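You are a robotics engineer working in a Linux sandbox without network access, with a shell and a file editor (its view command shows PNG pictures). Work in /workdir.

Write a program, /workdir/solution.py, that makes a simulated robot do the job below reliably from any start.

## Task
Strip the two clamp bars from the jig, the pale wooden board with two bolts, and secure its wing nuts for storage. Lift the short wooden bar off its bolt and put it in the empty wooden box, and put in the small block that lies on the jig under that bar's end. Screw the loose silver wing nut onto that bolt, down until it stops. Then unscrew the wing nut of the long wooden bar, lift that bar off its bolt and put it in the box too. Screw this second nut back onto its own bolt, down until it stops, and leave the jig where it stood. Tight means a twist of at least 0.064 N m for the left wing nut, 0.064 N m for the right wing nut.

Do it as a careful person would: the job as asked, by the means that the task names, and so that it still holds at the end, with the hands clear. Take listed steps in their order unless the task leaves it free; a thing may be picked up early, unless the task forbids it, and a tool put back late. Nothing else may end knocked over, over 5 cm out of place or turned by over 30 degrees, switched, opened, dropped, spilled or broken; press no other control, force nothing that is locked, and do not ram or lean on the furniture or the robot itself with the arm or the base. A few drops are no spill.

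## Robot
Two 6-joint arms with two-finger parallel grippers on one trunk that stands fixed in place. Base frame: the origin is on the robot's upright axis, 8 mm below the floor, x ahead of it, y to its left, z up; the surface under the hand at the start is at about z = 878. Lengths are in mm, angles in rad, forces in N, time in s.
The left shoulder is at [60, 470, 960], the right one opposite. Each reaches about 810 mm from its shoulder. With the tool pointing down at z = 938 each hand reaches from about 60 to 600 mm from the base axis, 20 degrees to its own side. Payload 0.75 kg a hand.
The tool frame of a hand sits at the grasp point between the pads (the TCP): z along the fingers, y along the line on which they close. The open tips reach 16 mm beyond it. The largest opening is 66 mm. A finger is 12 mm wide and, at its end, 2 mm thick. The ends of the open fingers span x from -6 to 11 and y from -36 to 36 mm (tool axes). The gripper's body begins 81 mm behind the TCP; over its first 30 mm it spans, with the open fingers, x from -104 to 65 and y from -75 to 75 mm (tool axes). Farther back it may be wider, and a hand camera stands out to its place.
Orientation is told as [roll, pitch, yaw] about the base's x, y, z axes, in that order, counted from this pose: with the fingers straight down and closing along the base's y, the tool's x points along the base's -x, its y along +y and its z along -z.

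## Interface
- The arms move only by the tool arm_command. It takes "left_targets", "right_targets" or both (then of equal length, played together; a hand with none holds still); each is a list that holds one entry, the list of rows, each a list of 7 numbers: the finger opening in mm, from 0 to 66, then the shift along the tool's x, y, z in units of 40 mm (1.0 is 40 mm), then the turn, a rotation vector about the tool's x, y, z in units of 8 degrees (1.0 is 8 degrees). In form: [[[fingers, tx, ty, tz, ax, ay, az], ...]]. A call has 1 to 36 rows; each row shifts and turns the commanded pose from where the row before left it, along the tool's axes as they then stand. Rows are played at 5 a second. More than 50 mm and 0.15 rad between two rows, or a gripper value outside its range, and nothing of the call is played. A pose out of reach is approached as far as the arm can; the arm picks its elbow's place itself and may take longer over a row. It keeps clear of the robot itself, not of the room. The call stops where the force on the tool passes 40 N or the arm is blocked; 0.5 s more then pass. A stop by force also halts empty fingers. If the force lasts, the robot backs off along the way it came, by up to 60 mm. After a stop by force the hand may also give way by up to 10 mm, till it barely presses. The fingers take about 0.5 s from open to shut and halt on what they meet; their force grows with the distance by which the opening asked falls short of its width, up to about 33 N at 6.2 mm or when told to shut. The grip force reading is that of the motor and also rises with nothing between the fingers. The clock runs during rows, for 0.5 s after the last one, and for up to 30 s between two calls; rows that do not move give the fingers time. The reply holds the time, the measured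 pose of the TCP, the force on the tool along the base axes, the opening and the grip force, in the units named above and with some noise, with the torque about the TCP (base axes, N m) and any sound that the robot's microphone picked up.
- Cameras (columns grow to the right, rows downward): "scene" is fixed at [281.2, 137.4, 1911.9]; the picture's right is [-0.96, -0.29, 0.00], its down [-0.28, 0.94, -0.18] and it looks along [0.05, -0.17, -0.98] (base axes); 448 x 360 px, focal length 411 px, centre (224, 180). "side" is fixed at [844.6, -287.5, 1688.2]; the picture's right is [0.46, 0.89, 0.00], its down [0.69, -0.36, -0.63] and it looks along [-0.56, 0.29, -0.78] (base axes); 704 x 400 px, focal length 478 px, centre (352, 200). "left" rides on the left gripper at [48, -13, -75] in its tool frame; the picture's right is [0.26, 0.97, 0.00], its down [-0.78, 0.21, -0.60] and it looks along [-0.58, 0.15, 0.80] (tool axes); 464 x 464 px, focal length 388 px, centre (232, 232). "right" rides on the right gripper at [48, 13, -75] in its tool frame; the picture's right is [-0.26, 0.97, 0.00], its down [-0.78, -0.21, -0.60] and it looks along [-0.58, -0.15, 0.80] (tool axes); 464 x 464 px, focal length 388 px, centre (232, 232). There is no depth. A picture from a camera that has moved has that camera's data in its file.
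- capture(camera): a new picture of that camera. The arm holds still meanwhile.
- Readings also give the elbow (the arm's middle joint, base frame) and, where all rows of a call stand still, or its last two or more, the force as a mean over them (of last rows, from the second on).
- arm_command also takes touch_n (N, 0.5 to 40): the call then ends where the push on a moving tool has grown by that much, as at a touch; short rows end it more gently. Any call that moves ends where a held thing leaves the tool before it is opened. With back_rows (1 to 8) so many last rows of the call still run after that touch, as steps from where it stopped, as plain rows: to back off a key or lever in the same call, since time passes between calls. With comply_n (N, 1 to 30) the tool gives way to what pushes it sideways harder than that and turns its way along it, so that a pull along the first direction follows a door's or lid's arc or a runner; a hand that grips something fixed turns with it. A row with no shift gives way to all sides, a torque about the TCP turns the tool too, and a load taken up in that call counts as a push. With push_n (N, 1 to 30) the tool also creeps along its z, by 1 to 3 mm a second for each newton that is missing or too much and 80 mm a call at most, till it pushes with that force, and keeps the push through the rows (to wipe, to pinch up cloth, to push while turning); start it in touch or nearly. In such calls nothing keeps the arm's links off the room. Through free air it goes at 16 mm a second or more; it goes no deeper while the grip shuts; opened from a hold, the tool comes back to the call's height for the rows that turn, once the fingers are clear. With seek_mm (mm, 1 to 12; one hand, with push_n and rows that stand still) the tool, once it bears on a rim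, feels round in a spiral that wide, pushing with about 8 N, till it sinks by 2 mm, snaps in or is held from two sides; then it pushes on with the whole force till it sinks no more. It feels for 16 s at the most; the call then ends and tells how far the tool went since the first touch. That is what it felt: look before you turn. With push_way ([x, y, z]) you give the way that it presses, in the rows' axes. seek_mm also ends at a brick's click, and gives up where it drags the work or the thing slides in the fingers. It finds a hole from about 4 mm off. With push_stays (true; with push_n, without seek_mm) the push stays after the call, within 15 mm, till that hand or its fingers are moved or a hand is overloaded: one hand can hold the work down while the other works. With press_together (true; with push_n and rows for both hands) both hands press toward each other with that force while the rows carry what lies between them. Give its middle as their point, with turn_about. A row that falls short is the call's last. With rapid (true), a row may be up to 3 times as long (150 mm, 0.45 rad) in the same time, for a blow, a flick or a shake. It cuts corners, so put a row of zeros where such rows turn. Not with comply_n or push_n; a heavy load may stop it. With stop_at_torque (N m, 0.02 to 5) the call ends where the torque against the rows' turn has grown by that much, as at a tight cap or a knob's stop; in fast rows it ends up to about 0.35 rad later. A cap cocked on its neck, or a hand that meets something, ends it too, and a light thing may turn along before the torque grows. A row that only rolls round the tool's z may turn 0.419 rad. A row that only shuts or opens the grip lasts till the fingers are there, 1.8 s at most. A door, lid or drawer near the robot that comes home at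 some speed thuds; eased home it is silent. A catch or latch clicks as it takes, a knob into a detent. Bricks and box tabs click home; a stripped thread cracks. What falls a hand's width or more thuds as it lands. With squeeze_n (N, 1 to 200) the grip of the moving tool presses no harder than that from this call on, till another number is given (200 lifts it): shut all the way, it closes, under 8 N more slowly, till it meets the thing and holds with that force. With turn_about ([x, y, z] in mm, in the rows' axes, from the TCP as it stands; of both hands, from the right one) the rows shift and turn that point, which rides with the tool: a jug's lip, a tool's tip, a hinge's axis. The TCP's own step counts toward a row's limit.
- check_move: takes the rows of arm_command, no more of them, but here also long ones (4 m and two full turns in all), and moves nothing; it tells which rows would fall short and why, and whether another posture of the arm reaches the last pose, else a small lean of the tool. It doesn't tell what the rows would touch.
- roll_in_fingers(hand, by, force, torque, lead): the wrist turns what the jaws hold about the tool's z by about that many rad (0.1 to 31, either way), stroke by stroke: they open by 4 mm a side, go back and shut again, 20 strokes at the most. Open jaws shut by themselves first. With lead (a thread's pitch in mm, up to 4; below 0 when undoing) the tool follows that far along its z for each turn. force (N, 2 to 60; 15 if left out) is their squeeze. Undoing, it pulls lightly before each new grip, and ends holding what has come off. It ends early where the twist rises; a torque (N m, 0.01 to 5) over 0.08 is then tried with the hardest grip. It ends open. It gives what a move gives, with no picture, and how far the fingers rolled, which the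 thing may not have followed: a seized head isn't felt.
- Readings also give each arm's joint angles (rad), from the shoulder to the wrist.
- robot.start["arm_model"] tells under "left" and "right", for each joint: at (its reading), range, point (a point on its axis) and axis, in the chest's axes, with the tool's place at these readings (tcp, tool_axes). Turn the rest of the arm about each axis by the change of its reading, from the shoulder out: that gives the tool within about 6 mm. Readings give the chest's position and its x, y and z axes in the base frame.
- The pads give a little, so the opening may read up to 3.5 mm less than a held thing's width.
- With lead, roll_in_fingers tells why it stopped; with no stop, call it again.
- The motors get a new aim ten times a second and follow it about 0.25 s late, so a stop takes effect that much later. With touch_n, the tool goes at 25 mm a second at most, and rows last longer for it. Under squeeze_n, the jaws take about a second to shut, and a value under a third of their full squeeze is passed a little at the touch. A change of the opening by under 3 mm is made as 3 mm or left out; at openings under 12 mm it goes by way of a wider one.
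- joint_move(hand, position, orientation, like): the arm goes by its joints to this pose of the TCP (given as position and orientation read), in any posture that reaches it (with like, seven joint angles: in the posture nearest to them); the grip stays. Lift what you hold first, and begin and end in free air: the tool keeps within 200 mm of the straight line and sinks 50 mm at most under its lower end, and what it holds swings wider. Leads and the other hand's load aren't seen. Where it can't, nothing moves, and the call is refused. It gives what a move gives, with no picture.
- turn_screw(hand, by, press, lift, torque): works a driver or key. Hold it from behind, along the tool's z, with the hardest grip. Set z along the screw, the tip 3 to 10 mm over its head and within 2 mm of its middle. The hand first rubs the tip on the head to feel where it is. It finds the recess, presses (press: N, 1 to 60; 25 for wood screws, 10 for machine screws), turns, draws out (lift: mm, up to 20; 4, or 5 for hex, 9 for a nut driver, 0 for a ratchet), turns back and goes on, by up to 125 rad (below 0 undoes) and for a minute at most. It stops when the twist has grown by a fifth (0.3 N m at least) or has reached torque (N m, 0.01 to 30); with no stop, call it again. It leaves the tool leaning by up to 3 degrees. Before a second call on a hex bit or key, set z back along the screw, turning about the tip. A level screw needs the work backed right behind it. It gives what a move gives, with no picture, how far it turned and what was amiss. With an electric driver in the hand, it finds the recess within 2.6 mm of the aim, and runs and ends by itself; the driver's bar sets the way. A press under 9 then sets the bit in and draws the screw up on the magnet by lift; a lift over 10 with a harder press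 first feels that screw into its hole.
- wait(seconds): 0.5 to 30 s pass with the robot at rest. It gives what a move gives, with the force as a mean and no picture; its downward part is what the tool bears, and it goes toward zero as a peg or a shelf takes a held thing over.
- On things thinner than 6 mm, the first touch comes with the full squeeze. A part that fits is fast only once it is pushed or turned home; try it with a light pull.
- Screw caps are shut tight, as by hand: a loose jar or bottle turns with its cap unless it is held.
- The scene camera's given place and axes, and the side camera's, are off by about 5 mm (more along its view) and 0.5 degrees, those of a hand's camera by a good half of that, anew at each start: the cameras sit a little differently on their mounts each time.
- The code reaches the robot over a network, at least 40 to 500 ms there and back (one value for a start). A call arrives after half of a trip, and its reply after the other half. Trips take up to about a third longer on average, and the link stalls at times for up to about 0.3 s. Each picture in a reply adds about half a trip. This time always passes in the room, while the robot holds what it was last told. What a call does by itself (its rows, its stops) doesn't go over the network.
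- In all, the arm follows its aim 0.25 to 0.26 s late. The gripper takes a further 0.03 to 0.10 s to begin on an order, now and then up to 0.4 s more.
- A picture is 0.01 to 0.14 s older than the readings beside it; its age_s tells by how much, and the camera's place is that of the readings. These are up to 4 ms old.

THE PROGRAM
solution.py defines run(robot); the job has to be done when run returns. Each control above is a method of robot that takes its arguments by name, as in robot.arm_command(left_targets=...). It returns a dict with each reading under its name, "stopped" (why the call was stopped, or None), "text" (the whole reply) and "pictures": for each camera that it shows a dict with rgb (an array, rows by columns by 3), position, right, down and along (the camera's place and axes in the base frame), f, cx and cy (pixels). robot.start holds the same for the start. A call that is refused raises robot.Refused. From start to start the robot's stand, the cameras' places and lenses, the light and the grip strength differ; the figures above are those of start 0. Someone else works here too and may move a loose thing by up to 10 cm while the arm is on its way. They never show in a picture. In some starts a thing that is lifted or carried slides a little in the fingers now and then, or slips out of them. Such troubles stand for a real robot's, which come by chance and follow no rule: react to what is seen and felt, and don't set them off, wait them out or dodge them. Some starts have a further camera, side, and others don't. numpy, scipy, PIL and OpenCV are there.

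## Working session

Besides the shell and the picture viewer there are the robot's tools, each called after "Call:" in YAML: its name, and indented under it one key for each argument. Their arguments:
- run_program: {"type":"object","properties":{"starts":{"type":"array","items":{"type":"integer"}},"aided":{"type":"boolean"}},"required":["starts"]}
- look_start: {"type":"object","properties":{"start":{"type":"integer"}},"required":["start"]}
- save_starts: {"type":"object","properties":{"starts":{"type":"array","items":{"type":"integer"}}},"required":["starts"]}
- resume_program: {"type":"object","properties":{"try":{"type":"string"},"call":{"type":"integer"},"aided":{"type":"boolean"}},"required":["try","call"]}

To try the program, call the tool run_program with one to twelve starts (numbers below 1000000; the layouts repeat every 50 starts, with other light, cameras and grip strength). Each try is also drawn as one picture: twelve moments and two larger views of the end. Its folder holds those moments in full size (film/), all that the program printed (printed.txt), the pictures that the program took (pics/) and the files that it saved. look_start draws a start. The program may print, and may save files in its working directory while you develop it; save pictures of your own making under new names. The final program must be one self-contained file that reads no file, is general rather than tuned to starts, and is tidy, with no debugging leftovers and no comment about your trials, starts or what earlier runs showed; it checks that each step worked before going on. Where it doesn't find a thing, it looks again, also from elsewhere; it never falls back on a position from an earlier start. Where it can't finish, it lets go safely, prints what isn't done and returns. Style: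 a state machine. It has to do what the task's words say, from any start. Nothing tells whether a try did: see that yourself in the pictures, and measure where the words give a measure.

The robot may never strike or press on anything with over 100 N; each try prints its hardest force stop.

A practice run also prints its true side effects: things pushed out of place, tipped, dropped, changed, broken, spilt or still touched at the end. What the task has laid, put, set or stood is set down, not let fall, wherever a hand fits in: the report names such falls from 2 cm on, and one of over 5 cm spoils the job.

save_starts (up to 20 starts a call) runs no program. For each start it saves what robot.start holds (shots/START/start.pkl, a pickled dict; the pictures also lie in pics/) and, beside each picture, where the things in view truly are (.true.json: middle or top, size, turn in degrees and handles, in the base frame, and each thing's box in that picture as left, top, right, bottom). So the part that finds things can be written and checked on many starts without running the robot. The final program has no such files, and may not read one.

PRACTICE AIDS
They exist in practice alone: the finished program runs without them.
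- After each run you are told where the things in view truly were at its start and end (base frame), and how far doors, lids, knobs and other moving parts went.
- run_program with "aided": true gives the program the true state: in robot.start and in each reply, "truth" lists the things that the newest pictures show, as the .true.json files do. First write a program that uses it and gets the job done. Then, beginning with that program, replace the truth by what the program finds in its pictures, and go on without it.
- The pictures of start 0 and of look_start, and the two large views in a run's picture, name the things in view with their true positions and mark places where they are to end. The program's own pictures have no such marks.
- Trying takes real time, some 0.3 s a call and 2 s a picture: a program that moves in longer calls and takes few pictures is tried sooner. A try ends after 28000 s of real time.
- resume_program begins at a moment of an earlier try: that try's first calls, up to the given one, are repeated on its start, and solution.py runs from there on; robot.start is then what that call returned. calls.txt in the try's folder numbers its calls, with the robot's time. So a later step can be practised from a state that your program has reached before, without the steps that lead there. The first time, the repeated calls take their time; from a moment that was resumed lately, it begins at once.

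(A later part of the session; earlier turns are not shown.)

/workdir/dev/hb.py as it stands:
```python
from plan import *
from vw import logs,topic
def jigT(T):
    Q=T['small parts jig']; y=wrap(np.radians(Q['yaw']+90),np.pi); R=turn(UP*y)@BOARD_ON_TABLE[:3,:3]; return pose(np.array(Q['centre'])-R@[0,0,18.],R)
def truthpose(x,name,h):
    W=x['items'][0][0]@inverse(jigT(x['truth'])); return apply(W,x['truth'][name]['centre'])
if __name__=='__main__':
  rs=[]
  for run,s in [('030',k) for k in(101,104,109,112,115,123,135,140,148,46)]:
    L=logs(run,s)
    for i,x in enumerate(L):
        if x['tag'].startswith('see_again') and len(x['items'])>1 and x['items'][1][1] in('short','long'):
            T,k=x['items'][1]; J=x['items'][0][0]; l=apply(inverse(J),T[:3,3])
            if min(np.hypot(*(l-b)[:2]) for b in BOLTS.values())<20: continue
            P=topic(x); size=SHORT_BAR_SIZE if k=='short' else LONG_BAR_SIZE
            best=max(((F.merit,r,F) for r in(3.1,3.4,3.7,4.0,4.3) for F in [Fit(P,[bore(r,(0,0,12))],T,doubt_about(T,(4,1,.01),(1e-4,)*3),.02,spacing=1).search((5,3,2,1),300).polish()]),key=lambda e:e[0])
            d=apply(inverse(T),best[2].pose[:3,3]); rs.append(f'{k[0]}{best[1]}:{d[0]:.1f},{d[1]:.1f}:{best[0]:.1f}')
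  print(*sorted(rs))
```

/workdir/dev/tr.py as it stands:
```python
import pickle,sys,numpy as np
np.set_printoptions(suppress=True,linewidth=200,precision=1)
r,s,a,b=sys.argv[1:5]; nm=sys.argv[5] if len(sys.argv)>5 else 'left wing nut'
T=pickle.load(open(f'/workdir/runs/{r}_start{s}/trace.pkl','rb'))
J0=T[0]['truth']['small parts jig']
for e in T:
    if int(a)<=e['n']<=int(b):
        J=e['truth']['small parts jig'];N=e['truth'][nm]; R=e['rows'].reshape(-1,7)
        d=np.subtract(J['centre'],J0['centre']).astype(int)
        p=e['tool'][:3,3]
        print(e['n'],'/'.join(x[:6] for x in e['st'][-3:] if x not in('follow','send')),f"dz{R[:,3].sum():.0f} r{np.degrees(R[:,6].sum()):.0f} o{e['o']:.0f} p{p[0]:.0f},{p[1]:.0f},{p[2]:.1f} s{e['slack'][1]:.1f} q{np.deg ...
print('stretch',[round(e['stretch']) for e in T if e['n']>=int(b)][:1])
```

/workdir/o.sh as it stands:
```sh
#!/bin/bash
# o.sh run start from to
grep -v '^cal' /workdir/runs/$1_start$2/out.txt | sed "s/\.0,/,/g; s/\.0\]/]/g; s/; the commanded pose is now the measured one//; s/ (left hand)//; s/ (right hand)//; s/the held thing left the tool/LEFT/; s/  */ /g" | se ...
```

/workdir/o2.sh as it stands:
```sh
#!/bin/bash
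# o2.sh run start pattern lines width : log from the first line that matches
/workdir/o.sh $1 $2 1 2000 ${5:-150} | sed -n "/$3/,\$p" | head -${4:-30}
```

View /tmp/a.png

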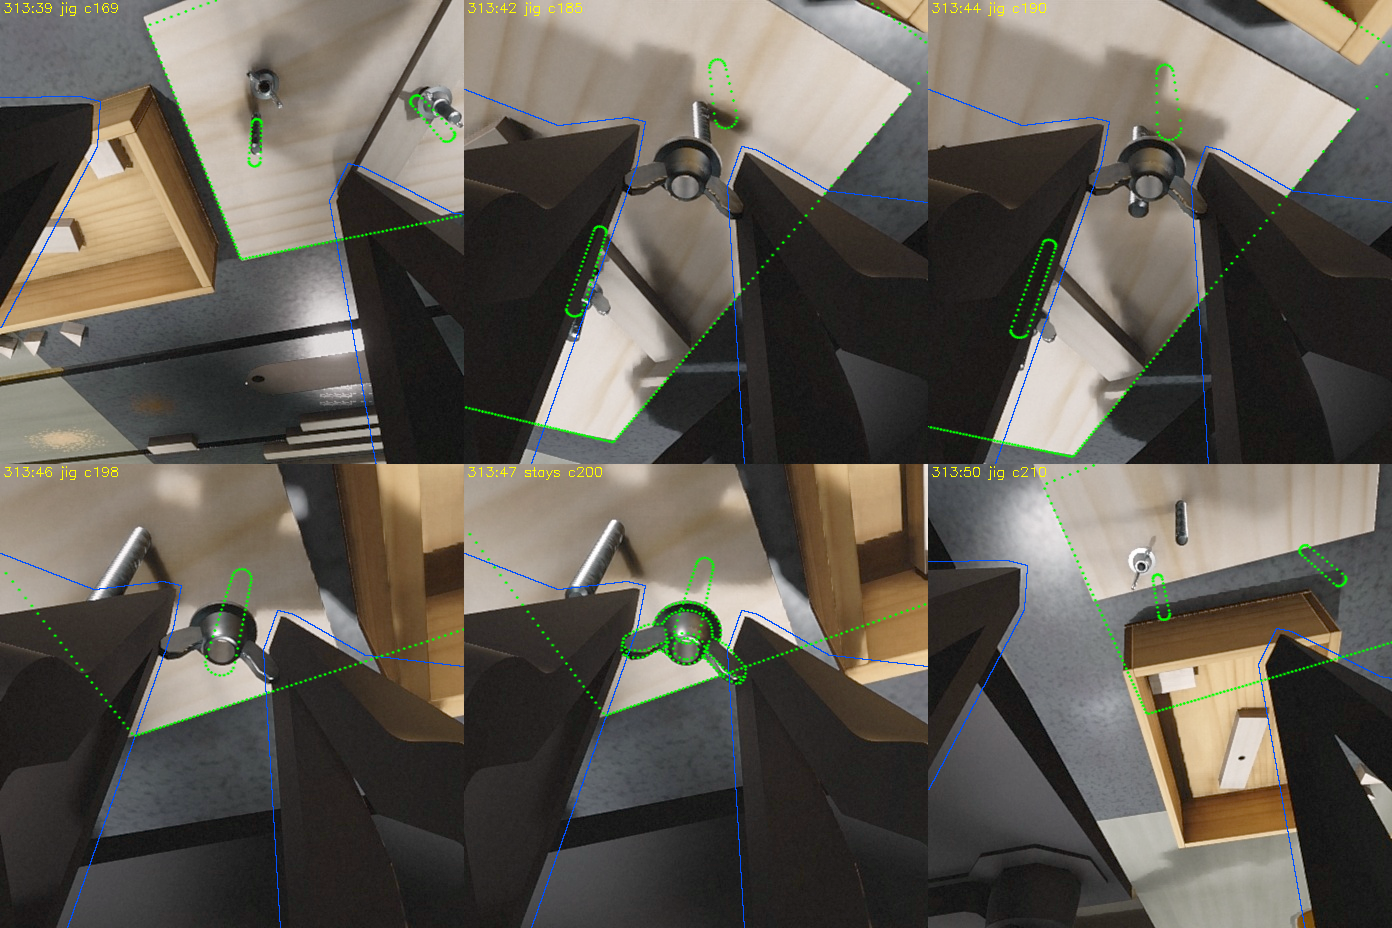

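```bash
cd /workdir; cat src/c_see.py; sed -n '/^BOARD_SIZE/,$p' src/b_shape.py | head -120
```

```text
# ---------------------------------------------------------------- pictures

class Picture:
    """One picture, the camera's pose in the base frame, and the edges that it shows."""

    BINS = 16

    def __init__(self, shot):
        self.rgb = shot["rgb"].astype(np.float32)
        self.focus = shot["f"]
        self.centre = np.array([shot["cx"], shot["cy"]]) - 0.5
        self.size = np.array(self.rgb.shape[1::-1])
        axes = np.array([shot["right"], shot["down"], shot["along"]]).T
        self.camera = pose(shot["position"], Rotation.from_matrix(axes).as_matrix())
        self.covered = np.zeros(self.rgb.shape[:2], np.uint8)
        self.smooth = cv2.GaussianBlur(self.rgb, (0, 0), 0.8)
        self.grey = self.smooth.mean(2)
        self.level = cv2.GaussianBlur(self.grey, (0, 0), 2.5) + 20
        self.maps = {}

    def project(self, points):
        local = apply(inverse(self.camera), points)
        return local[..., :2] / np.maximum(local[..., 2:], 1.0) * self.focus + self.centre

    def cover(self, corners):
        """Marks the part of the picture that a convex body hides."""
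        hull = cv2.convexHull(self.project(corners).clip(-4000, 4000).astype(np.int32))
        cv2.fillConvexPoly(self.covered, hull, 1)
        self.maps = {}

    def without(self, bodies):
        """A copy in which these convex bodies are masked too."""
        picture = copy.copy(self)
        picture.covered, picture.maps = self.covered.copy(), {}
        for corners in bodies:
            ahead = corners[apply(inverse(self.camera), corners)[:, 2] > 10]
            if len(ahead) > 2:
                picture.cover(ahead)
        return picture

    def shows(self, pixels, bare=True):
        inside = ((pixels >= 3) & (pixels <= self.size - 4)).all(-1)
        if not bare:
            return inside
        cells = np.clip(pixels + 0.5, 0, self.size - 1).astype(int)
        return inside & (self.covered[cells[..., 1], cells[..., 0]] == 0)

    def edge_maps(self, contrast, spread):
        """How much like an edge each pixel is, from 0 to 255, for each direction, signed and then unsigned."""
        if (contrast, 0) not in self.maps:
            dx, dy = (cv2.Scharr(self.grey, cv2.CV_32F, *d) / 32 / self.level for d in ((1, 0), (0, 1)))
            power = dx ** 2 + dy ** 2 + 1e-12
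            strength = power / (power + contrast ** 2) * (self.covered == 0)
            signed = []
            for angle in np.arange(self.BINS) * 2 * np.pi / self.BINS:
                match = np.maximum(-(dx * np.cos(angle) + dy * np.sin(angle)), 0) ** 2 / power
                signed.append(cv2.GaussianBlur(np.rint(255 * strength * match ** 4).astype(np.uint8), (0, 0), 0.7))
            half = self.BINS // 2
            self.maps[contrast, 0] = np.array(signed + [cv2.add(signed[k], signed[k + half]) for k in range(half)])
        if (contrast, spread) not in self.maps:
            disc = cv2.getStructuringElement(cv2.MORPH_ELLIPSE, (2 * spread + 1,) * 2)
            self.maps[contrast, spread] = np.array([cv2.GaussianBlur(cv2.dilate(layer, disc), (0, 0), spread / 2)
                                                    for layer in self.maps[contrast, 0]])
        return self.maps[contrast, spread]

    def trace(self, outline, poses):
        """Where the outline falls in the picture, and the outward normals there."""
        pixels = self.project(apply(poses, outline.points))
        along = unit(self.project(apply(poses, outline.points + 0.1 * outline.tangents)) - pixels)
        return pixels, np.stack([-along[..., 1], along[..., 0]], -1)

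    def score(self, outline, poses, contrast, spread):
        """How well the outline lies on edges of the picture, for each of the poses."""
        maps = self.edge_maps(contrast, spread)
        pixels, normals = self.trace(outline, poses)
        bins = np.rint(np.arctan2(normals[..., 1], normals[..., 0]) * self.BINS / (2 * np.pi)).astype(int)
        half = self.BINS // 2
        bins = np.where(outline.brightness == 0, self.BINS + bins % half,
                        (bins + half * (outline.brightness < 0)) % self.BINS)
        cells = np.clip(pixels + 0.5, 0, self.size - 1).astype(int)
        values = np.where(self.shows(pixels), maps[bins, cells[..., 1], cells[..., 0]] / 255 - 0.12, 0)
        return values @ outline.weights / max(outline.weights.sum(), 1.0)

    def nearest_edges(self, pixels, normals, brightness, reach):
        """How far along each normal an edge lies, and its contrast."""
        steps = np.arange(-reach - 1, reach + 1.01, 0.5)
        along = np.stack([-normals[:, 1], normals[:, 0]], 1)
        grid = (pixels[:, None, None] + normals[:, None, None] * steps[None, :, None, None]
                + along[:, None, None] * np.array([-1.0, 0.0, 1.0])[None, None, :, None])
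        profile = map_coordinates(self.grey, [grid[..., 1], grid[..., 0]], order=1, mode="nearest").mean(2)
        slope = profile[:, :-2] - profile[:, 2:]
        slope = np.where(brightness[:, None] == 0, abs(slope), slope * brightness[:, None])
        before, middle, after = slope[:, :-2], slope[:, 1:-1], slope[:, 2:]
        peaks = np.where((middle >= before) & (middle > after), middle, 0).clip(0)
        best = (np.sqrt(peaks) * np.exp(-0.5 * (steps[2:-2] / reach) ** 2 * 2)).argmax(1)
        row = np.arange(len(best)), best
        bend = np.minimum(before[row] - 2 * middle[row] + after[row], -1e-6)
        offsets = steps[2:-2][best] + np.clip((before[row] - after[row]) / (2 * bend), -1, 1) / 2
        level = map_coordinates(self.level, [pixels[:, 1], pixels[:, 0]], order=1, mode="nearest")
        return offsets, peaks[row] / level * self.shows(pixels)


class Fit:
    """Lays a shape on the edges of a picture, starting from a guess of its pose.

    doubt holds the ways in which the guess may be off, one step of usual size per column.
    others lists (pose, solids) of things that may stand in front.
    """

    def __init__(self, picture, solids, guess, doubt, contrast, others=(), spacing=4.0):
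        self.picture, self.solids, self.guess, self.doubt = picture, solids, guess, doubt
        self.contrast, self.others, self.spacing = contrast, others, spacing
        self.state = np.zeros(doubt.shape[1])
        self.pose = guess
        self.support = self.seen = self.merit = self.length = 0.0

    def poses(self, states):
        return nudged(self.guess, states @ self.doubt.T)

    def outline(self, spacing):
        eye = apply(inverse(self.pose), self.picture.camera[:3, 3])
        return Outline(self.solids, eye, spacing * np.linalg.norm(eye) / self.picture.focus,
                       [(inverse(place) @ self.pose, solids) for place, solids in self.others])

    def slopes(self, outline):
        pixels, normals = self.picture.trace(outline, self.pose)
        moved = self.picture.project(apply(self.poses(self.state + 1e-3 * np.eye(len(self.state))), outline.points))
        return pixels, normals, (((moved - pixels) * normals).sum(2) / 1e-3).T

    def search(self, spreads=(8, 5, 3, 2, 1), samples=1200):
        """Tries many poses, from coarse to fine, and keeps the best."""
        outline = self.outline(2 * self.spacing)
        if len(outline.points) < 6:
            return self
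        random = np.random.default_rng(0)
        pixels, _, slopes = self.slopes(outline)
        slopes = slopes[self.picture.shows(pixels)]
        size = len(self.state)
        states = random.normal(size=(2 * samples, size)) * 1.2
        for spread in spreads:
            merits = self.picture.score(outline, self.poses(states), self.contrast, spread)
            merits -= 0.004 * (states ** 2).sum(1)
            order = np.argsort(-merits)
            best = states[order[:samples // 30]]
            grip = slopes.T @ slopes / max(len(slopes), 1) / (0.6 * spread) ** 2 + 4 * np.eye(size)
            jitter = random.normal(size=(samples, size)) @ np.linalg.cholesky(np.linalg.inv(grip)).T
            states = np.vstack([best, best[random.integers(len(best), size=samples)] + jitter])
        self.state = best[0]
        self.pose = self.poses(self.state)
        return self

    def polish(self, reaches=(3, 2, 1.5), noise=1.0):
        """Brings the pose to a fraction of a pixel, and judges how well the picture bears it out."""
        for reach in reaches:
            outline = self.outline(self.spacing)
            if len(outline.points) < 6:
                return self
            pixels, normals, slopes = self.slopes(outline)
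            offsets, contrasts = self.picture.nearest_edges(pixels, normals, outline.brightness, reach)
            trust = outline.weights * contrasts ** 2 / (contrasts ** 2 + self.contrast ** 2)
            change = np.zeros(len(self.state))
            for _ in range(4):
                misses = offsets - slopes @ change
                weights = trust / (1 + (3 * misses / reach) ** 2) / noise ** 2
                stiffness = slopes.T @ (slopes * weights[:, None]) + np.eye(len(change))
                change = np.linalg.solve(stiffness, slopes.T @ (weights * offsets) - self.state)
            self.state = self.state + change
            self.pose = self.poses(self.state)
        shown = outline.weights * self.picture.shows(pixels)
        self.seen = shown.sum() / outline.weights.sum()
        self.support = (trust * (abs(misses) < 1.0)).sum() / max(shown.sum(), 1.0)
        self.merit = self.picture.score(outline, self.pose[None], self.contrast, 1)[0]
        self.spread = self.doubt @ np.linalg.inv(stiffness) @ self.doubt.T
        self.length = outline.weights.sum()
        return self


def doubt_about(guess, shifts, turns, frame=None):
    """Steps for a Fit: shifts along, and turns about, the axes of a frame (the guess's own if none)."""
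    frame = guess if frame is None else frame
    axes = frame[:3, :3]
    steps = np.zeros((6, 6))
    steps[:3, :3] = axes * shifts
    steps[3:, 3:] = axes * turns
    steps[:3, 3:] = np.cross(steps[3:, 3:].T, guess[:3, 3] - frame[:3, 3]).T
    return steps


def sweep(picture, solids, candidates, shifts, turns, contrast, spread, others=(), keep=5, spacing=4.0):
    """Fits a shape that may lie anywhere. candidates holds one stack of poses for each way it may be turned."""
    ranked = []
    for poses in candidates:
        poses = poses[picture.shows(picture.project(poses[:, :3, 3]), bare=False)]
        if len(poses):
            outline = Fit(picture, solids, poses[len(poses) // 2], np.eye(6), contrast, others).outline(2 * spacing)
            scores = np.concatenate([picture.score(outline, part, contrast, spread)
                                     for part in np.array_split(poses, len(poses) // 2000 + 1)])
            ranked += [(scores[k], poses[k]) for k in np.argsort(-scores)[:10 * keep]]
    fits = []
    for _, guess in sorted(ranked, key=lambda entry: -entry[0]):
        steps = [abs(step_between(fit.guess, guess)) for fit in fits]
        if all(step[:3].max() > 2.5 * max(shifts) or step[5] > 3 * turns[2] for step in steps):
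            fit = Fit(picture, solids, guess, doubt_about(guess, shifts, turns), contrast, others, spacing)
            fits.append(fit.search([s for s in (5, 3, 2, 1) if s <= spread], 400).polish())
            if len(fits) == keep:
                break
    return sorted(fits, key=lambda fit: -fit.merit)


def grid(frame, xs, ys, yaws, zs=(0.0,), base=np.eye(4)):
    """Candidates for a sweep, on a grid in a frame."""
    places = np.stack(np.meshgrid(xs, ys, zs), -1).reshape(-1, 3)
    stacks = []
    for yaw in yaws:
        poses = np.tile(flat_pose(0, 0, 0, yaw), (len(places), 1, 1))
        poses[:, :3, 3] = places
        stacks.append(frame @ poses @ base)
    return stacks

BOARD_SIZE = np.array([185.0, 356.0, 9.0])
BOARD_ON_TABLE = pose((0, 0, 16.8), turn([0, -np.radians(4.6), 0]))
BOLTS = {"left": np.array([-4.6, -34.7, 0.0]), "right": np.array([-18.0, -132.8, 0.0])}
BOLT_HEIGHT, PITCH = 54.9, 1.27
THREAD_TOP, THREAD_END = 54.0, 27.5     # the heights between which a nut runs
BOARD = Solid(cuboid((0, 0, -BOARD_SIZE[2] / 2), BOARD_SIZE), brightness=1, rim=True)
BOARD_EDGES = [cuboid(np.r_[side * BOARD_SIZE[:2], -BOARD_SIZE[2]] / 2, np.where(np.r_[side, 0] == 0, BOARD_SIZE, 4))
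               for side in SIDES]
BOLT_SHAPES = {side: Solid(lathed([(3.17, 0), (3.17, BOLT_HEIGHT - 0.9), (2.3, BOLT_HEIGHT)], foot))
               for side, foot in BOLTS.items()}
JIG_SHAPE = [BOARD, *BOLT_SHAPES.values()]
JIG_FROM_BOLT = {side: [part.shifted(-foot - UP * BOLT_HEIGHT) for part in JIG_SHAPE] for side, foot in BOLTS.items()}

# The frames of the loose things lie in the middle of their undersides.
BOX_SIZE, BOX_WALL, BOX_FLOOR = np.array([140.0, 240.0, 60.0]), 7.0, 5.0
BOX_SHAPE = [Solid(cuboid(np.r_[side * (BOX_SIZE[:2] - BOX_WALL) / 2, BOX_SIZE[2] / 2],
                          np.where(np.r_[side, 0] == 0, BOX_SIZE, BOX_WALL)), brightness=1, rim=True)
             for side in SIDES]
SHORT_BAR_SIZE = np.array([104.8, 27.0, 12.0])
LONG_BAR_SIZE = np.array([171.5, 27.0, 12.0])
BLOCK_SIZE = np.array([36.0, 21.0, 14.0])
NUT_SIZE, NUT_HUB = np.array([29.4, 17.4, 16.0]), 12.0
WING = [(6.1, 1.5), (10.4, 4.1), (14.7, 11.4), (14.4, 14.5), (13.3, 15.9), (10.0, 14.9), (4.8, 8.6)]
NUT_SHAPE = [Solid(lathed([(8.7, 0.6), (8.7, 1.4)]), rim=True), Solid(lathed([(6.5, 1.4), (4.55, 8.5)]))] + [
    Solid([(side * radius, y, z) for radius, z in WING for y in (-1.0, 1.0)]) for side in (-1, 1)]
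NUT_BORE = bore(3.1, (0, 0, 8.5))
TOPPLED = pose((0, -8.0, 8.3), turn([-np.radians(118), 0, 0]))      # a nut that rests on its rim and its wings
NUT_FACES = [(NUT_SIZE, NUT_SHAPE + [NUT_BORE]),
             (np.array([29.4, 22.0, 16.0]), [Solid(apply(TOPPLED, part.corners)) for part in NUT_SHAPE])]


def slab_faces(size, drilled=False):
    """The size and shape of a slab as it lies flat, and as it stands on its edge. A hole counts threefold."""
    faces = [(sides, [Solid(cuboid((0, 0, sides[2] / 2), sides))]) for sides in (size, size[[0, 2, 1]])]
    if drilled:
        faces[0][1].extend([bore(3.75, UP * size[2])] * 3)
    return faces


# The gripper, in the tool's frame.
FINGERTIP = 16.0
FROM_FINGERTIP = pose((-3, 0, -FINGERTIP))      # the tool's frame, from the middle of the shut fingertips
TURNING_HAND = 110.0                            # how far from its axis the gripper's body reaches


def finger_edges(opening):
    strokes = []
    for side in (-1, 1):
        back, front, outer = (np.array([x, side * (opening / 2 + y), FINGERTIP])
                              for x, y in ((-1.7, 0.05), (8.0, 0.0), (8.05, 2.35)))
        inner_way, outer_way = np.array([-0.364, side * 0.101, -1]), np.array([0.204, side * 0.429, -1])
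        strokes += [(back + (1.4, 0, 0), front - (1.4, 0, 0), (0, -side, 0)),
                    (back + 1.5 * inner_way, back + 45 * inner_way, (0, -side, 0)),
                    (outer + 1.5 * outer_way, outer + 22 * outer_way, (1, side, 1))]
    return [Strokes(strokes, brightness=-1)]


def finger_bodies(opening):
    blade = [(-2.7, -1, 17), (9, -1, 17), (9, 3.4, 17), (-28, 5.5, -55), (24, 5.5, -55), (24, 34, -55), (-28, 34, -55)]
    root = [(14, 10, -8), (28, 4, -40), (30, 40, -30), (0, 40, -30)]
    return [(np.array(part) + (0, opening / 2, 0)) * (1, side, 1) for side in (-1, 1) for part in (blade, root)]


def hand_points(opening):
    """Points on the fingers and on the front of the gripper's body, to judge its clearance by."""
    fingers = [(x, side * (opening / 2 + y), FINGERTIP - back) for back in (0, 6, 13, 21, 30, 40, 50, 62)
               for x in np.linspace(-1.7 - 0.364 * back, 8 + 0.204 * back, 2 + back // 18)
               for y in (0.1 * back, 2.35 + 0.43 * back) for side in (-1, 1)]
    rail = [(x, y, -76) for x in (-30, 30) for y in range(-80, 81, 20)]
    ends = [(x, y, -68) for x in (-110, -92, -74, 52, 70) for y in (-27, -9, 9, 27)]
    return np.array(fingers + rail + ends, float)


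def camera_mount(side):
    mirror = 1 if side == "right" else -1
    axes = np.array([[-0.2565 * mirror, 0.9665, 0], [-0.7757, -0.205 * mirror, -0.5968],
                     [-0.577, -0.1535 * mirror, 0.802]]).T
    return pose((48, 13 * mirror, -75), Rotation.from_matrix(axes).as_matrix())
```

```bash
cd /workdir; ./o2.sh 035 319 'screw_down right' 70 140; grep '^cal' runs/035_start313/out.txt; cat dev/hb3.py | head -50
```

```text
== 100/167 real 191 cpu 24 screw_down right
 24 jig m0.32 s0.93 v0.51 (0,3,0.2 y1) jig 2,3,0 y1 t5
 25 jig m0.45 s0.97 v0.60 (1,3,1.4 y1) jig 2,3,0 y1 t5
 26 on_bolt right wing nut NO m0.07 s0.23 v1.00 ; m0.15 s0.35 v1.00 
 27 lying right wing nut NO m0.12 s0.32 v0.68 ; m0.15 s0.38 v0.59 
 28 lying right wing nut NO m0.15 s0.29 v1.00 ; m0.17 s0.29 v0.91 
 29 lying right wing nut NO m0.12 s0.33 v0.47 ; m0.20 s0.28 v1.00 
 30 lying right wing nut m0.45 s0.79 v1.00 ; m0.32 s0.54 v1.00 e-6,3,1 t0
 31 again right wing nut m0.45 s0.78 v1.00 e-5,2,1 t0
 32 again right wing nut m0.47 s0.81 v1.00 e-5,1,2 t0
 33 again right wing nut m0.42 s0.70 v1.00 e-4,1,2 t0
127/219 picked right wing nut r 0.0 28.3 [ 0.9 0. 18.1] jig 2,3,0 y1 t5
133/236 brace ('left', array([-2.1, -2. , 17.4]), array([-76.3, 140.5, -3. ])) jig 2,3,0 y1 t5
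 34 jig m0.11 s0.87 v0.18 (0,2,0.0 y1) jig 2,3,0 y1 t5
 35 held m0.45 s0.72 v0.87 [ 1. 0.4 17.9] -0 e-0,-1,3 t6
 36 jig m0.10 s0.88 v0.16 (0,1,0.0 y1) jig 2,3,0 y1 t5
 37 held m0.32 s0.47 v0.83 [-0.3 2. 18.5] 3 e-1,-2,0 t18
setback while trying to screw the loose nut down: the right wing nut sits askew in the hand
 38 held m0.34 s0.52 v0.83 [ 0.3 2.7 16.5] 5 e-0,-2,1 t13
154/263 released; fell 1.0 believed -0.0 e0,-0,0 t5 jig 2,3,0 y1 t5
== 154/263 real 311 cpu 44 screw_down right
 39 jig m0.33 s0.95 v0.50 (0,3,0.3 y1) jig 2,3,0 y1 t5
 40 again right wing nut m0.55 s0.80 v1.00 e-2,-1,1 t5
 41 again right wing nut m0.53 s0.76 v1.00 e-0,-2,1 t5
170/287 picked right wing nut r 0.0 26.8 [ 0.9 0. 14.8] jig 2,3,0 y1 t5
176/300 brace ('left', array([-1.1, -2.4, 18.1]), array([-74.9, 139.7, -1.2])) jig 2,3,0 y1 t5
 42 jig m0.11 s0.82 v0.17 (-0,2,-0.1 y1) jig 2,3,0 y1 t5
 43 held m0.42 s0.69 v0.82 [ 1.7 0.2 14.3] -0 e-1,-1,2 t5
 44 jig m0.09 s0.86 v0.15 (-1,0,-0.4 y1) jig 1,2,0 y1 t5
 45 held m0.44 s0.76 v0.82 [ 1.6 0.2 14.2] 0 e0,-2,3 t5
 46 jig m0.04 s0.79 v0.07 (-3,-0,0.0 y-0) jig -2,2,0 y0 t5
 free True 47 m0.062 s0.96 -0.4 48 m0.093 s0.86 -1.7 49 m0.022 s0.44 0.6 nut 59.6 T77 r182 t60 jig -2,2,0 y0 t5
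 50 jig m0.08 s0.83 v0.13 (-3,0,0.2 y-0) jig -2,2,0 y0 t5
 51 held NO m0.03 s0.30 v0.21 [ 1.6 0.2 14.2] 0 e-3,-2,-19 t57
setback while trying to screw the loose nut down: the right wing nut sits askew in the hand
 52 held NO m0.06 s0.36 v0.27 [ 1.6 0.2 14.2] 0 e4,-2,-18 t67
212/359 released; fell 19.0 believed -0.0 e13,10,-1 t65 jig -2,1,0 y0 t5
== 212/359 real 445 cpu 53 screw_down right
 53 jig m0.33 s0.97 v0.50 (-3,1,0.1 y-0) jig -2,1,0 y0 t5
 54 again right wing nut NO m0.16 s0.30 v1.00 e13,11,-1 t65
setback while trying to screw the loose nut down: the right wing nut is no longer where it was
== 219/368 real 456 cpu 56 screw_down right
 55 jig m0.33 s0.97 v0.49 (-3,1,0.3 y-0) jig -2,1,0 y0 t5
 56 jig m0.46 s0.97 v0.63 (-3,1,1.0 y-0) jig -2,1,0 y0 t5
 57 on_bolt right wing nut NO m0.07 s0.23 v1.00 ; m0.13 s0.34 v1.00 e13,11,-0 t65
 58 lying right wing nut NO m0.25 s0.29 v1.00 ; m0.27 s0.40 v1.00 e13,11,-0 t65
 59 lying right wing nut NO m0.20 s0.19 v1.00 ; m0.24 s0.25 v0.96 e13,11,-0 t65
 60 lying right wing nut NO m0.19 s0.28 v1.00 ; m0.26 s0.30 v0.97 e13,11,-0 t65
 61 lying right wing nut NO m0.13 s0.24 v0.60 ; m0.14 s0.47 v0.44 e13,11,-0 t65
 62 lying right wing nut NO m0.06 s0.12 v1.00 ; m0.11 s0.16 v1.00 e13,11,-0 t65
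 63 lying right wing nut NO m0.17 s0.24 v1.00 ; m0.22 s0.23 v1.00 e13,11,-0 t65
 64 lying right wing nut NO m0.17 s0.29 v0.81 ; m0.27 s0.30 v1.00 e13,11,-0 t65
 65 lying right wing nut NO m0.22 s0.25 v1.00 ; m0.30 s0.34 v1.00 e13,11,-0 t65
 66 lying right wing nut NO m0.11 s0.17 v1.00 ; m0.24 s0.29 v1.00 e13,11,-0 t65
 67 lying right wing nut NO m0.34 s0.27 v1.00 ; m0.35 s0.45 v1.00 e13,11,-0 t65
setback while trying to screw the loose nut down: the right wing nut is nowhere to be seen
== 253/461 real 589 cpu 103 screw_down right
 68 jig m0.33 s0.96 v0.50 (-3,1,0.0 y-0) jig -2,1,0 y0 t5
 69 jig m0.45 s0.97 v0.62 (-3,1,0.9 y-0) jig -2,1,0 y0 t5
 70 on_bolt right wing nut NO m0.08 s0.20 v1.00 ; m0.13 s0.33 v1.00 
 71 lying right wing nut NO m0.24 s0.38 v1.00 ; m0.24 s0.36 v1.00 
 72 lying right wing nut NO m0.35 s0.43 v1.00 ; m0.32 s0.46 v1.00 
 73 lying right wing nut NO m0.31 s0.42 v1.00 ; m0.32 s0.44 v1.00 
 74 lying right wing nut m0.31 s0.51 v1.00 ; m0.40 s0.62 v1.00 e0,15,-1 t65
 75 again right wing nut NO m0.25 s0.42 v1.00 e0,15,-1 t65
 76 lying right wing nut NO m0.17 s0.19 v1.00 ; m0.28 s0.29 v0.98 e0,15,-1 t65
 77 lying right wing nut NO m0.19 s0.22 v0.94 ; m0.22 s0.23 v1.00 e0,15,-1 t65
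 78 lying right wing nut NO m0.15 s0.26 v0.70 ; m0.17 s0.26 v1.00 e0,15,-1 t65
 79 lying right wing nut NO m0.18 s0.28 v1.00 ; m0.32 s0.33 v1.00 e0,15,-1 t65
 80 lying right wing nut NO m0.06 s0.16 v0.63 ; m0.12 s0.17 v0.76 e0,15,-1 t65
cal 0 right True [-0.4 -0.9 -0.2 -1.2 -1.1 -1.4] [  8.1 -19.9   6.8]
cal 1 right True [-0.4 -0.7 -0.1 -1.1 -1.4 -1.4] [  7.5 -21.6   9.1]
cal 3 left True [ 1.  -0.2 -0.1 -2.6 -0.3 -1.7] [ 1.1 -2.3  6.8]
cal 4 left True [-0.3 -0.3 -0.9 -2.1  1.7 -2.6] [  7.9 -17.8   4. ]
from hb import *
import plan
_sw=sweep; R=[]
def sw(*a,**k): r=_sw(*a,**k); R.append(r); return r
plan.sweep=sw
TN={'short':'short hold-down bar','long':'long hold-down bar','block':'heel block'}
for a in sys.argv[1:]:
    run,s,mx=a.split(':'); L=logs(run,s); n=0; TR=pickle.load(open(f'/workdir/runs/{run}_start{s}/trace.pkl','rb'))
    box=[x['items'][0][0] for x in L if x['tag'].startswith('box')][0]
    for i,x in enumerate(L):
        if x['tag'].startswith('see_lying') and len(x['items'])>1 and x['items'][1][1].rstrip('1') in('short','long') and n<int(mx):
            n+=1; b=Bench(); b.home=b.jig=x['items'][0][0]; b.table=L[0]['items'][0][0]@inverse(BOARD_ON_TABLE); b.box=box
            e=[e for e in TR if e['n']<=int(x['tag'].split(' c')[1])][-1]
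            for t in b.things: t.pose=e['things'][t.name]
            k=x['items'][1][1].rstrip('1'); th=getattr(b,k+'_bar'); P=topic(x); R.clear(); t0=time.time()
            d=P.camera[:3,:3]@unit(np.array([0,-.28,1.])); c=P.camera[:3,3]+d*(b.jig[2,3]-P.camera[2,3])/d[2]
            r=b.see_lying(P,th,c); F=R[0][0]
            H=Fit(F.picture,th.faces[0][1][1:2],F.pose,doubt_about(F.pose,(3,.5,.1),(1e-3,)*3),.05).search((3,2,1),200).polish()
            print(a,i,k,r,th.face,*[f'm{f[0].merit:.2f} s{f[0].support:.2f} v{f[0].seen:.1f}' for f in R],f'hole {H.merit:.2f}',(th.middle-truthpose(x,TN[k],0)).round().astype(int),x['truth'][TN[k]]['tilt'],f'{time.time()-t0:.0f}s')
```

```bash
cd /workdir/dev; python vw.py 3 1 035:319:45,46,47,51,58,67,74,75; cat vw.py hb.py; python tr.py 035 319 183 200 'right wing nut'
```

```text
from eng import *
def logs(run,s): return pickle.load(open(glob.glob(f'/workdir/runs/{run}_start{s}/log.pkl')[0],'rb'))
def topic(x):
    rgb=x['rgb'] if 'rgb' in x else cv2.imdecode(x['png'],1)
    P=Picture(dict(rgb=rgb,f=x['f'],cx=rgb.shape[1]/2,cy=rgb.shape[0]/2,right=[1,0,0],down=[0,1,0],along=[0,0,1],position=[0,0,0])); P.camera=x['camera']; P.covered=x['covered'] if 'covered' in x else cv2.imdecode(x['cov'],0); return P
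slab=lambda s:slab_faces(s)[0][1]
SH=dict(nut1=NUT_FACES[1][1],short1=slab_faces(SHORT_BAR_SIZE)[1][1],long1=slab_faces(LONG_BAR_SIZE)[1][1],block1=slab_faces(BLOCK_SIZE)[1][1],jig=JIG_SHAPE,nut=NUT_SHAPE+[NUT_BORE],box=BOX_SHAPE,short=slab(SHORT_BAR_SIZE),long=slab(LONG_BAR_SIZE),block=slab(BLOCK_SIZE))
if __name__=='__main__':
    ims=[]; cols=int(sys.argv[1]); sc=float(sys.argv[2])
    for a in sys.argv[3:]:
        run,s,sel=a.split(':'); L=logs(run,s)
        for i in (range(len(L)) if sel=='' else eval(f'list(np.r_[{sel.replace("~",":")}])')):
            x=L[i]; im=show(topic(x),[(T,SH[k]) for T,k in x['items']],text=f'{s}:{i%len(L)} {x["tag"]}'); im=cv2.copyMakeBorder(im,0,464,0,464,0); ims.append(im[:464,:464])
    mont(ims,'/tmp/a.png',cols,sc)
from plan import *
from vw import logs,topic
def jigT(T):
    Q=T['small parts jig']; y=wrap(np.radians(Q['yaw']+90),np.pi); R=turn(UP*y)@BOARD_ON_TABLE[:3,:3]; return pose(np.array(Q['centre'])-R@[0,0,18.],R)
def truthpose(x,name,h):
    W=x['items'][0][0]@inverse(jigT(x['truth'])); return apply(W,x['truth'][name]['centre'])
if __name__=='__main__':
  rs=[]
  for run,s in [('030',k) for k in(101,104,109,112,115,123,135,140,148,46)]:
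    L=logs(run,s)
    for i,x in enumerate(L):
        if x['tag'].startswith('see_again') and len(x['items'])>1 and x['items'][1][1] in('short','long'):
            T,k=x['items'][1]; J=x['items'][0][0]; l=apply(inverse(J),T[:3,3])
            if min(np.hypot(*(l-b)[:2]) for b in BOLTS.values())<20: continue
            P=topic(x); size=SHORT_BAR_SIZE if k=='short' else LONG_BAR_SIZE
            best=max(((F.merit,r,F) for r in(3.1,3.4,3.7,4.0,4.3) for F in [Fit(P,[bore(r,(0,0,12))],T,doubt_about(T,(4,1,.01),(1e-4,)*3),.02,spacing=1).search((5,3,2,1),300).polish()]),key=lambda e:e[0])
            d=apply(inverse(T),best[2].pose[:3,3]); rs.append(f'{k[0]}{best[1]}:{d[0]:.1f},{d[1]:.1f}:{best[0]:.1f}')
  print(*sorted(rs))
183 lower/trim dz-0 r-0 o27 p379,-26,962.6 s-0.4 q42.60 f-6 J1,2,0 y1 t5 N372,-11,955 t5
185 lower/move dz-9 r0 o27 p376,-25,968.5 s-0.4 q41.95 f-1 J1,2,0 y1 t5 N370,-10,961 t5
186 lower/move dz23 r0 o27 p375,-27,962.6 s-1.0 q42.00 f7 J1,2,0 y1 t5 N369,-12,955 t4
187 line_u/lower/ease dz-6 r0 o27 p375,-28,962.7 s1.0 q41.97 f2 J1,2,0 y1 t5 N369,-13,955 t5
188 lower/trim dz0 r0 o27 p376,-26,963.7 s0.4 q41.88 f-3 J1,2,0 y1 t5 N370,-12,956 t5
189 lower/trim dz0 r0 o27 p376,-26,963.7 s0.5 q41.92 f-1 J1,2,0 y1 t5 N370,-11,956 t5
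190 lower/move dz13 r-0 o21 p378,-27,954.4 s0.4 q41.95 f5 J-5,0,0 y-1 t5 N372,-14,957 t48
191 put_on/lower/ease dz-6 r0 o21 p378,-27,954.4 s1.0 q41.95 f-1 J-5,0,0 y-1 t5 N372,-14,957 t48
192 attemp/screw_/put_on dz3 r314 o10 p377,-26,951.3 s0.4 q41.80 f1 J-2,2,0 y0 t5 N371,-7,965 t60
194 tug/move dz-14 r-0 o10 p377,-26,974.9 s0.4 q41.47 f-8 J-2,2,0 y0 t5 N371,-7,988 t59
195 tug/move dz9 r-0 o10 p375,-28,966.5 s1.0 q41.76 f-7 J-2,2,0 y0 t5 N370,-9,980 t60
197 tug/move dz-19 r0 o10 p379,-38,966.2 s1.0 q40.01 f6 J-2,2,0 y0 t5 N373,-19,979 t60
200 line_u/move dz8 r-314 o10 p372,-27,976.4 s-1.0 q40.80 f-9 J-2,2,0 y0 t5 N369,-12,990 t57
stretch [581]
```

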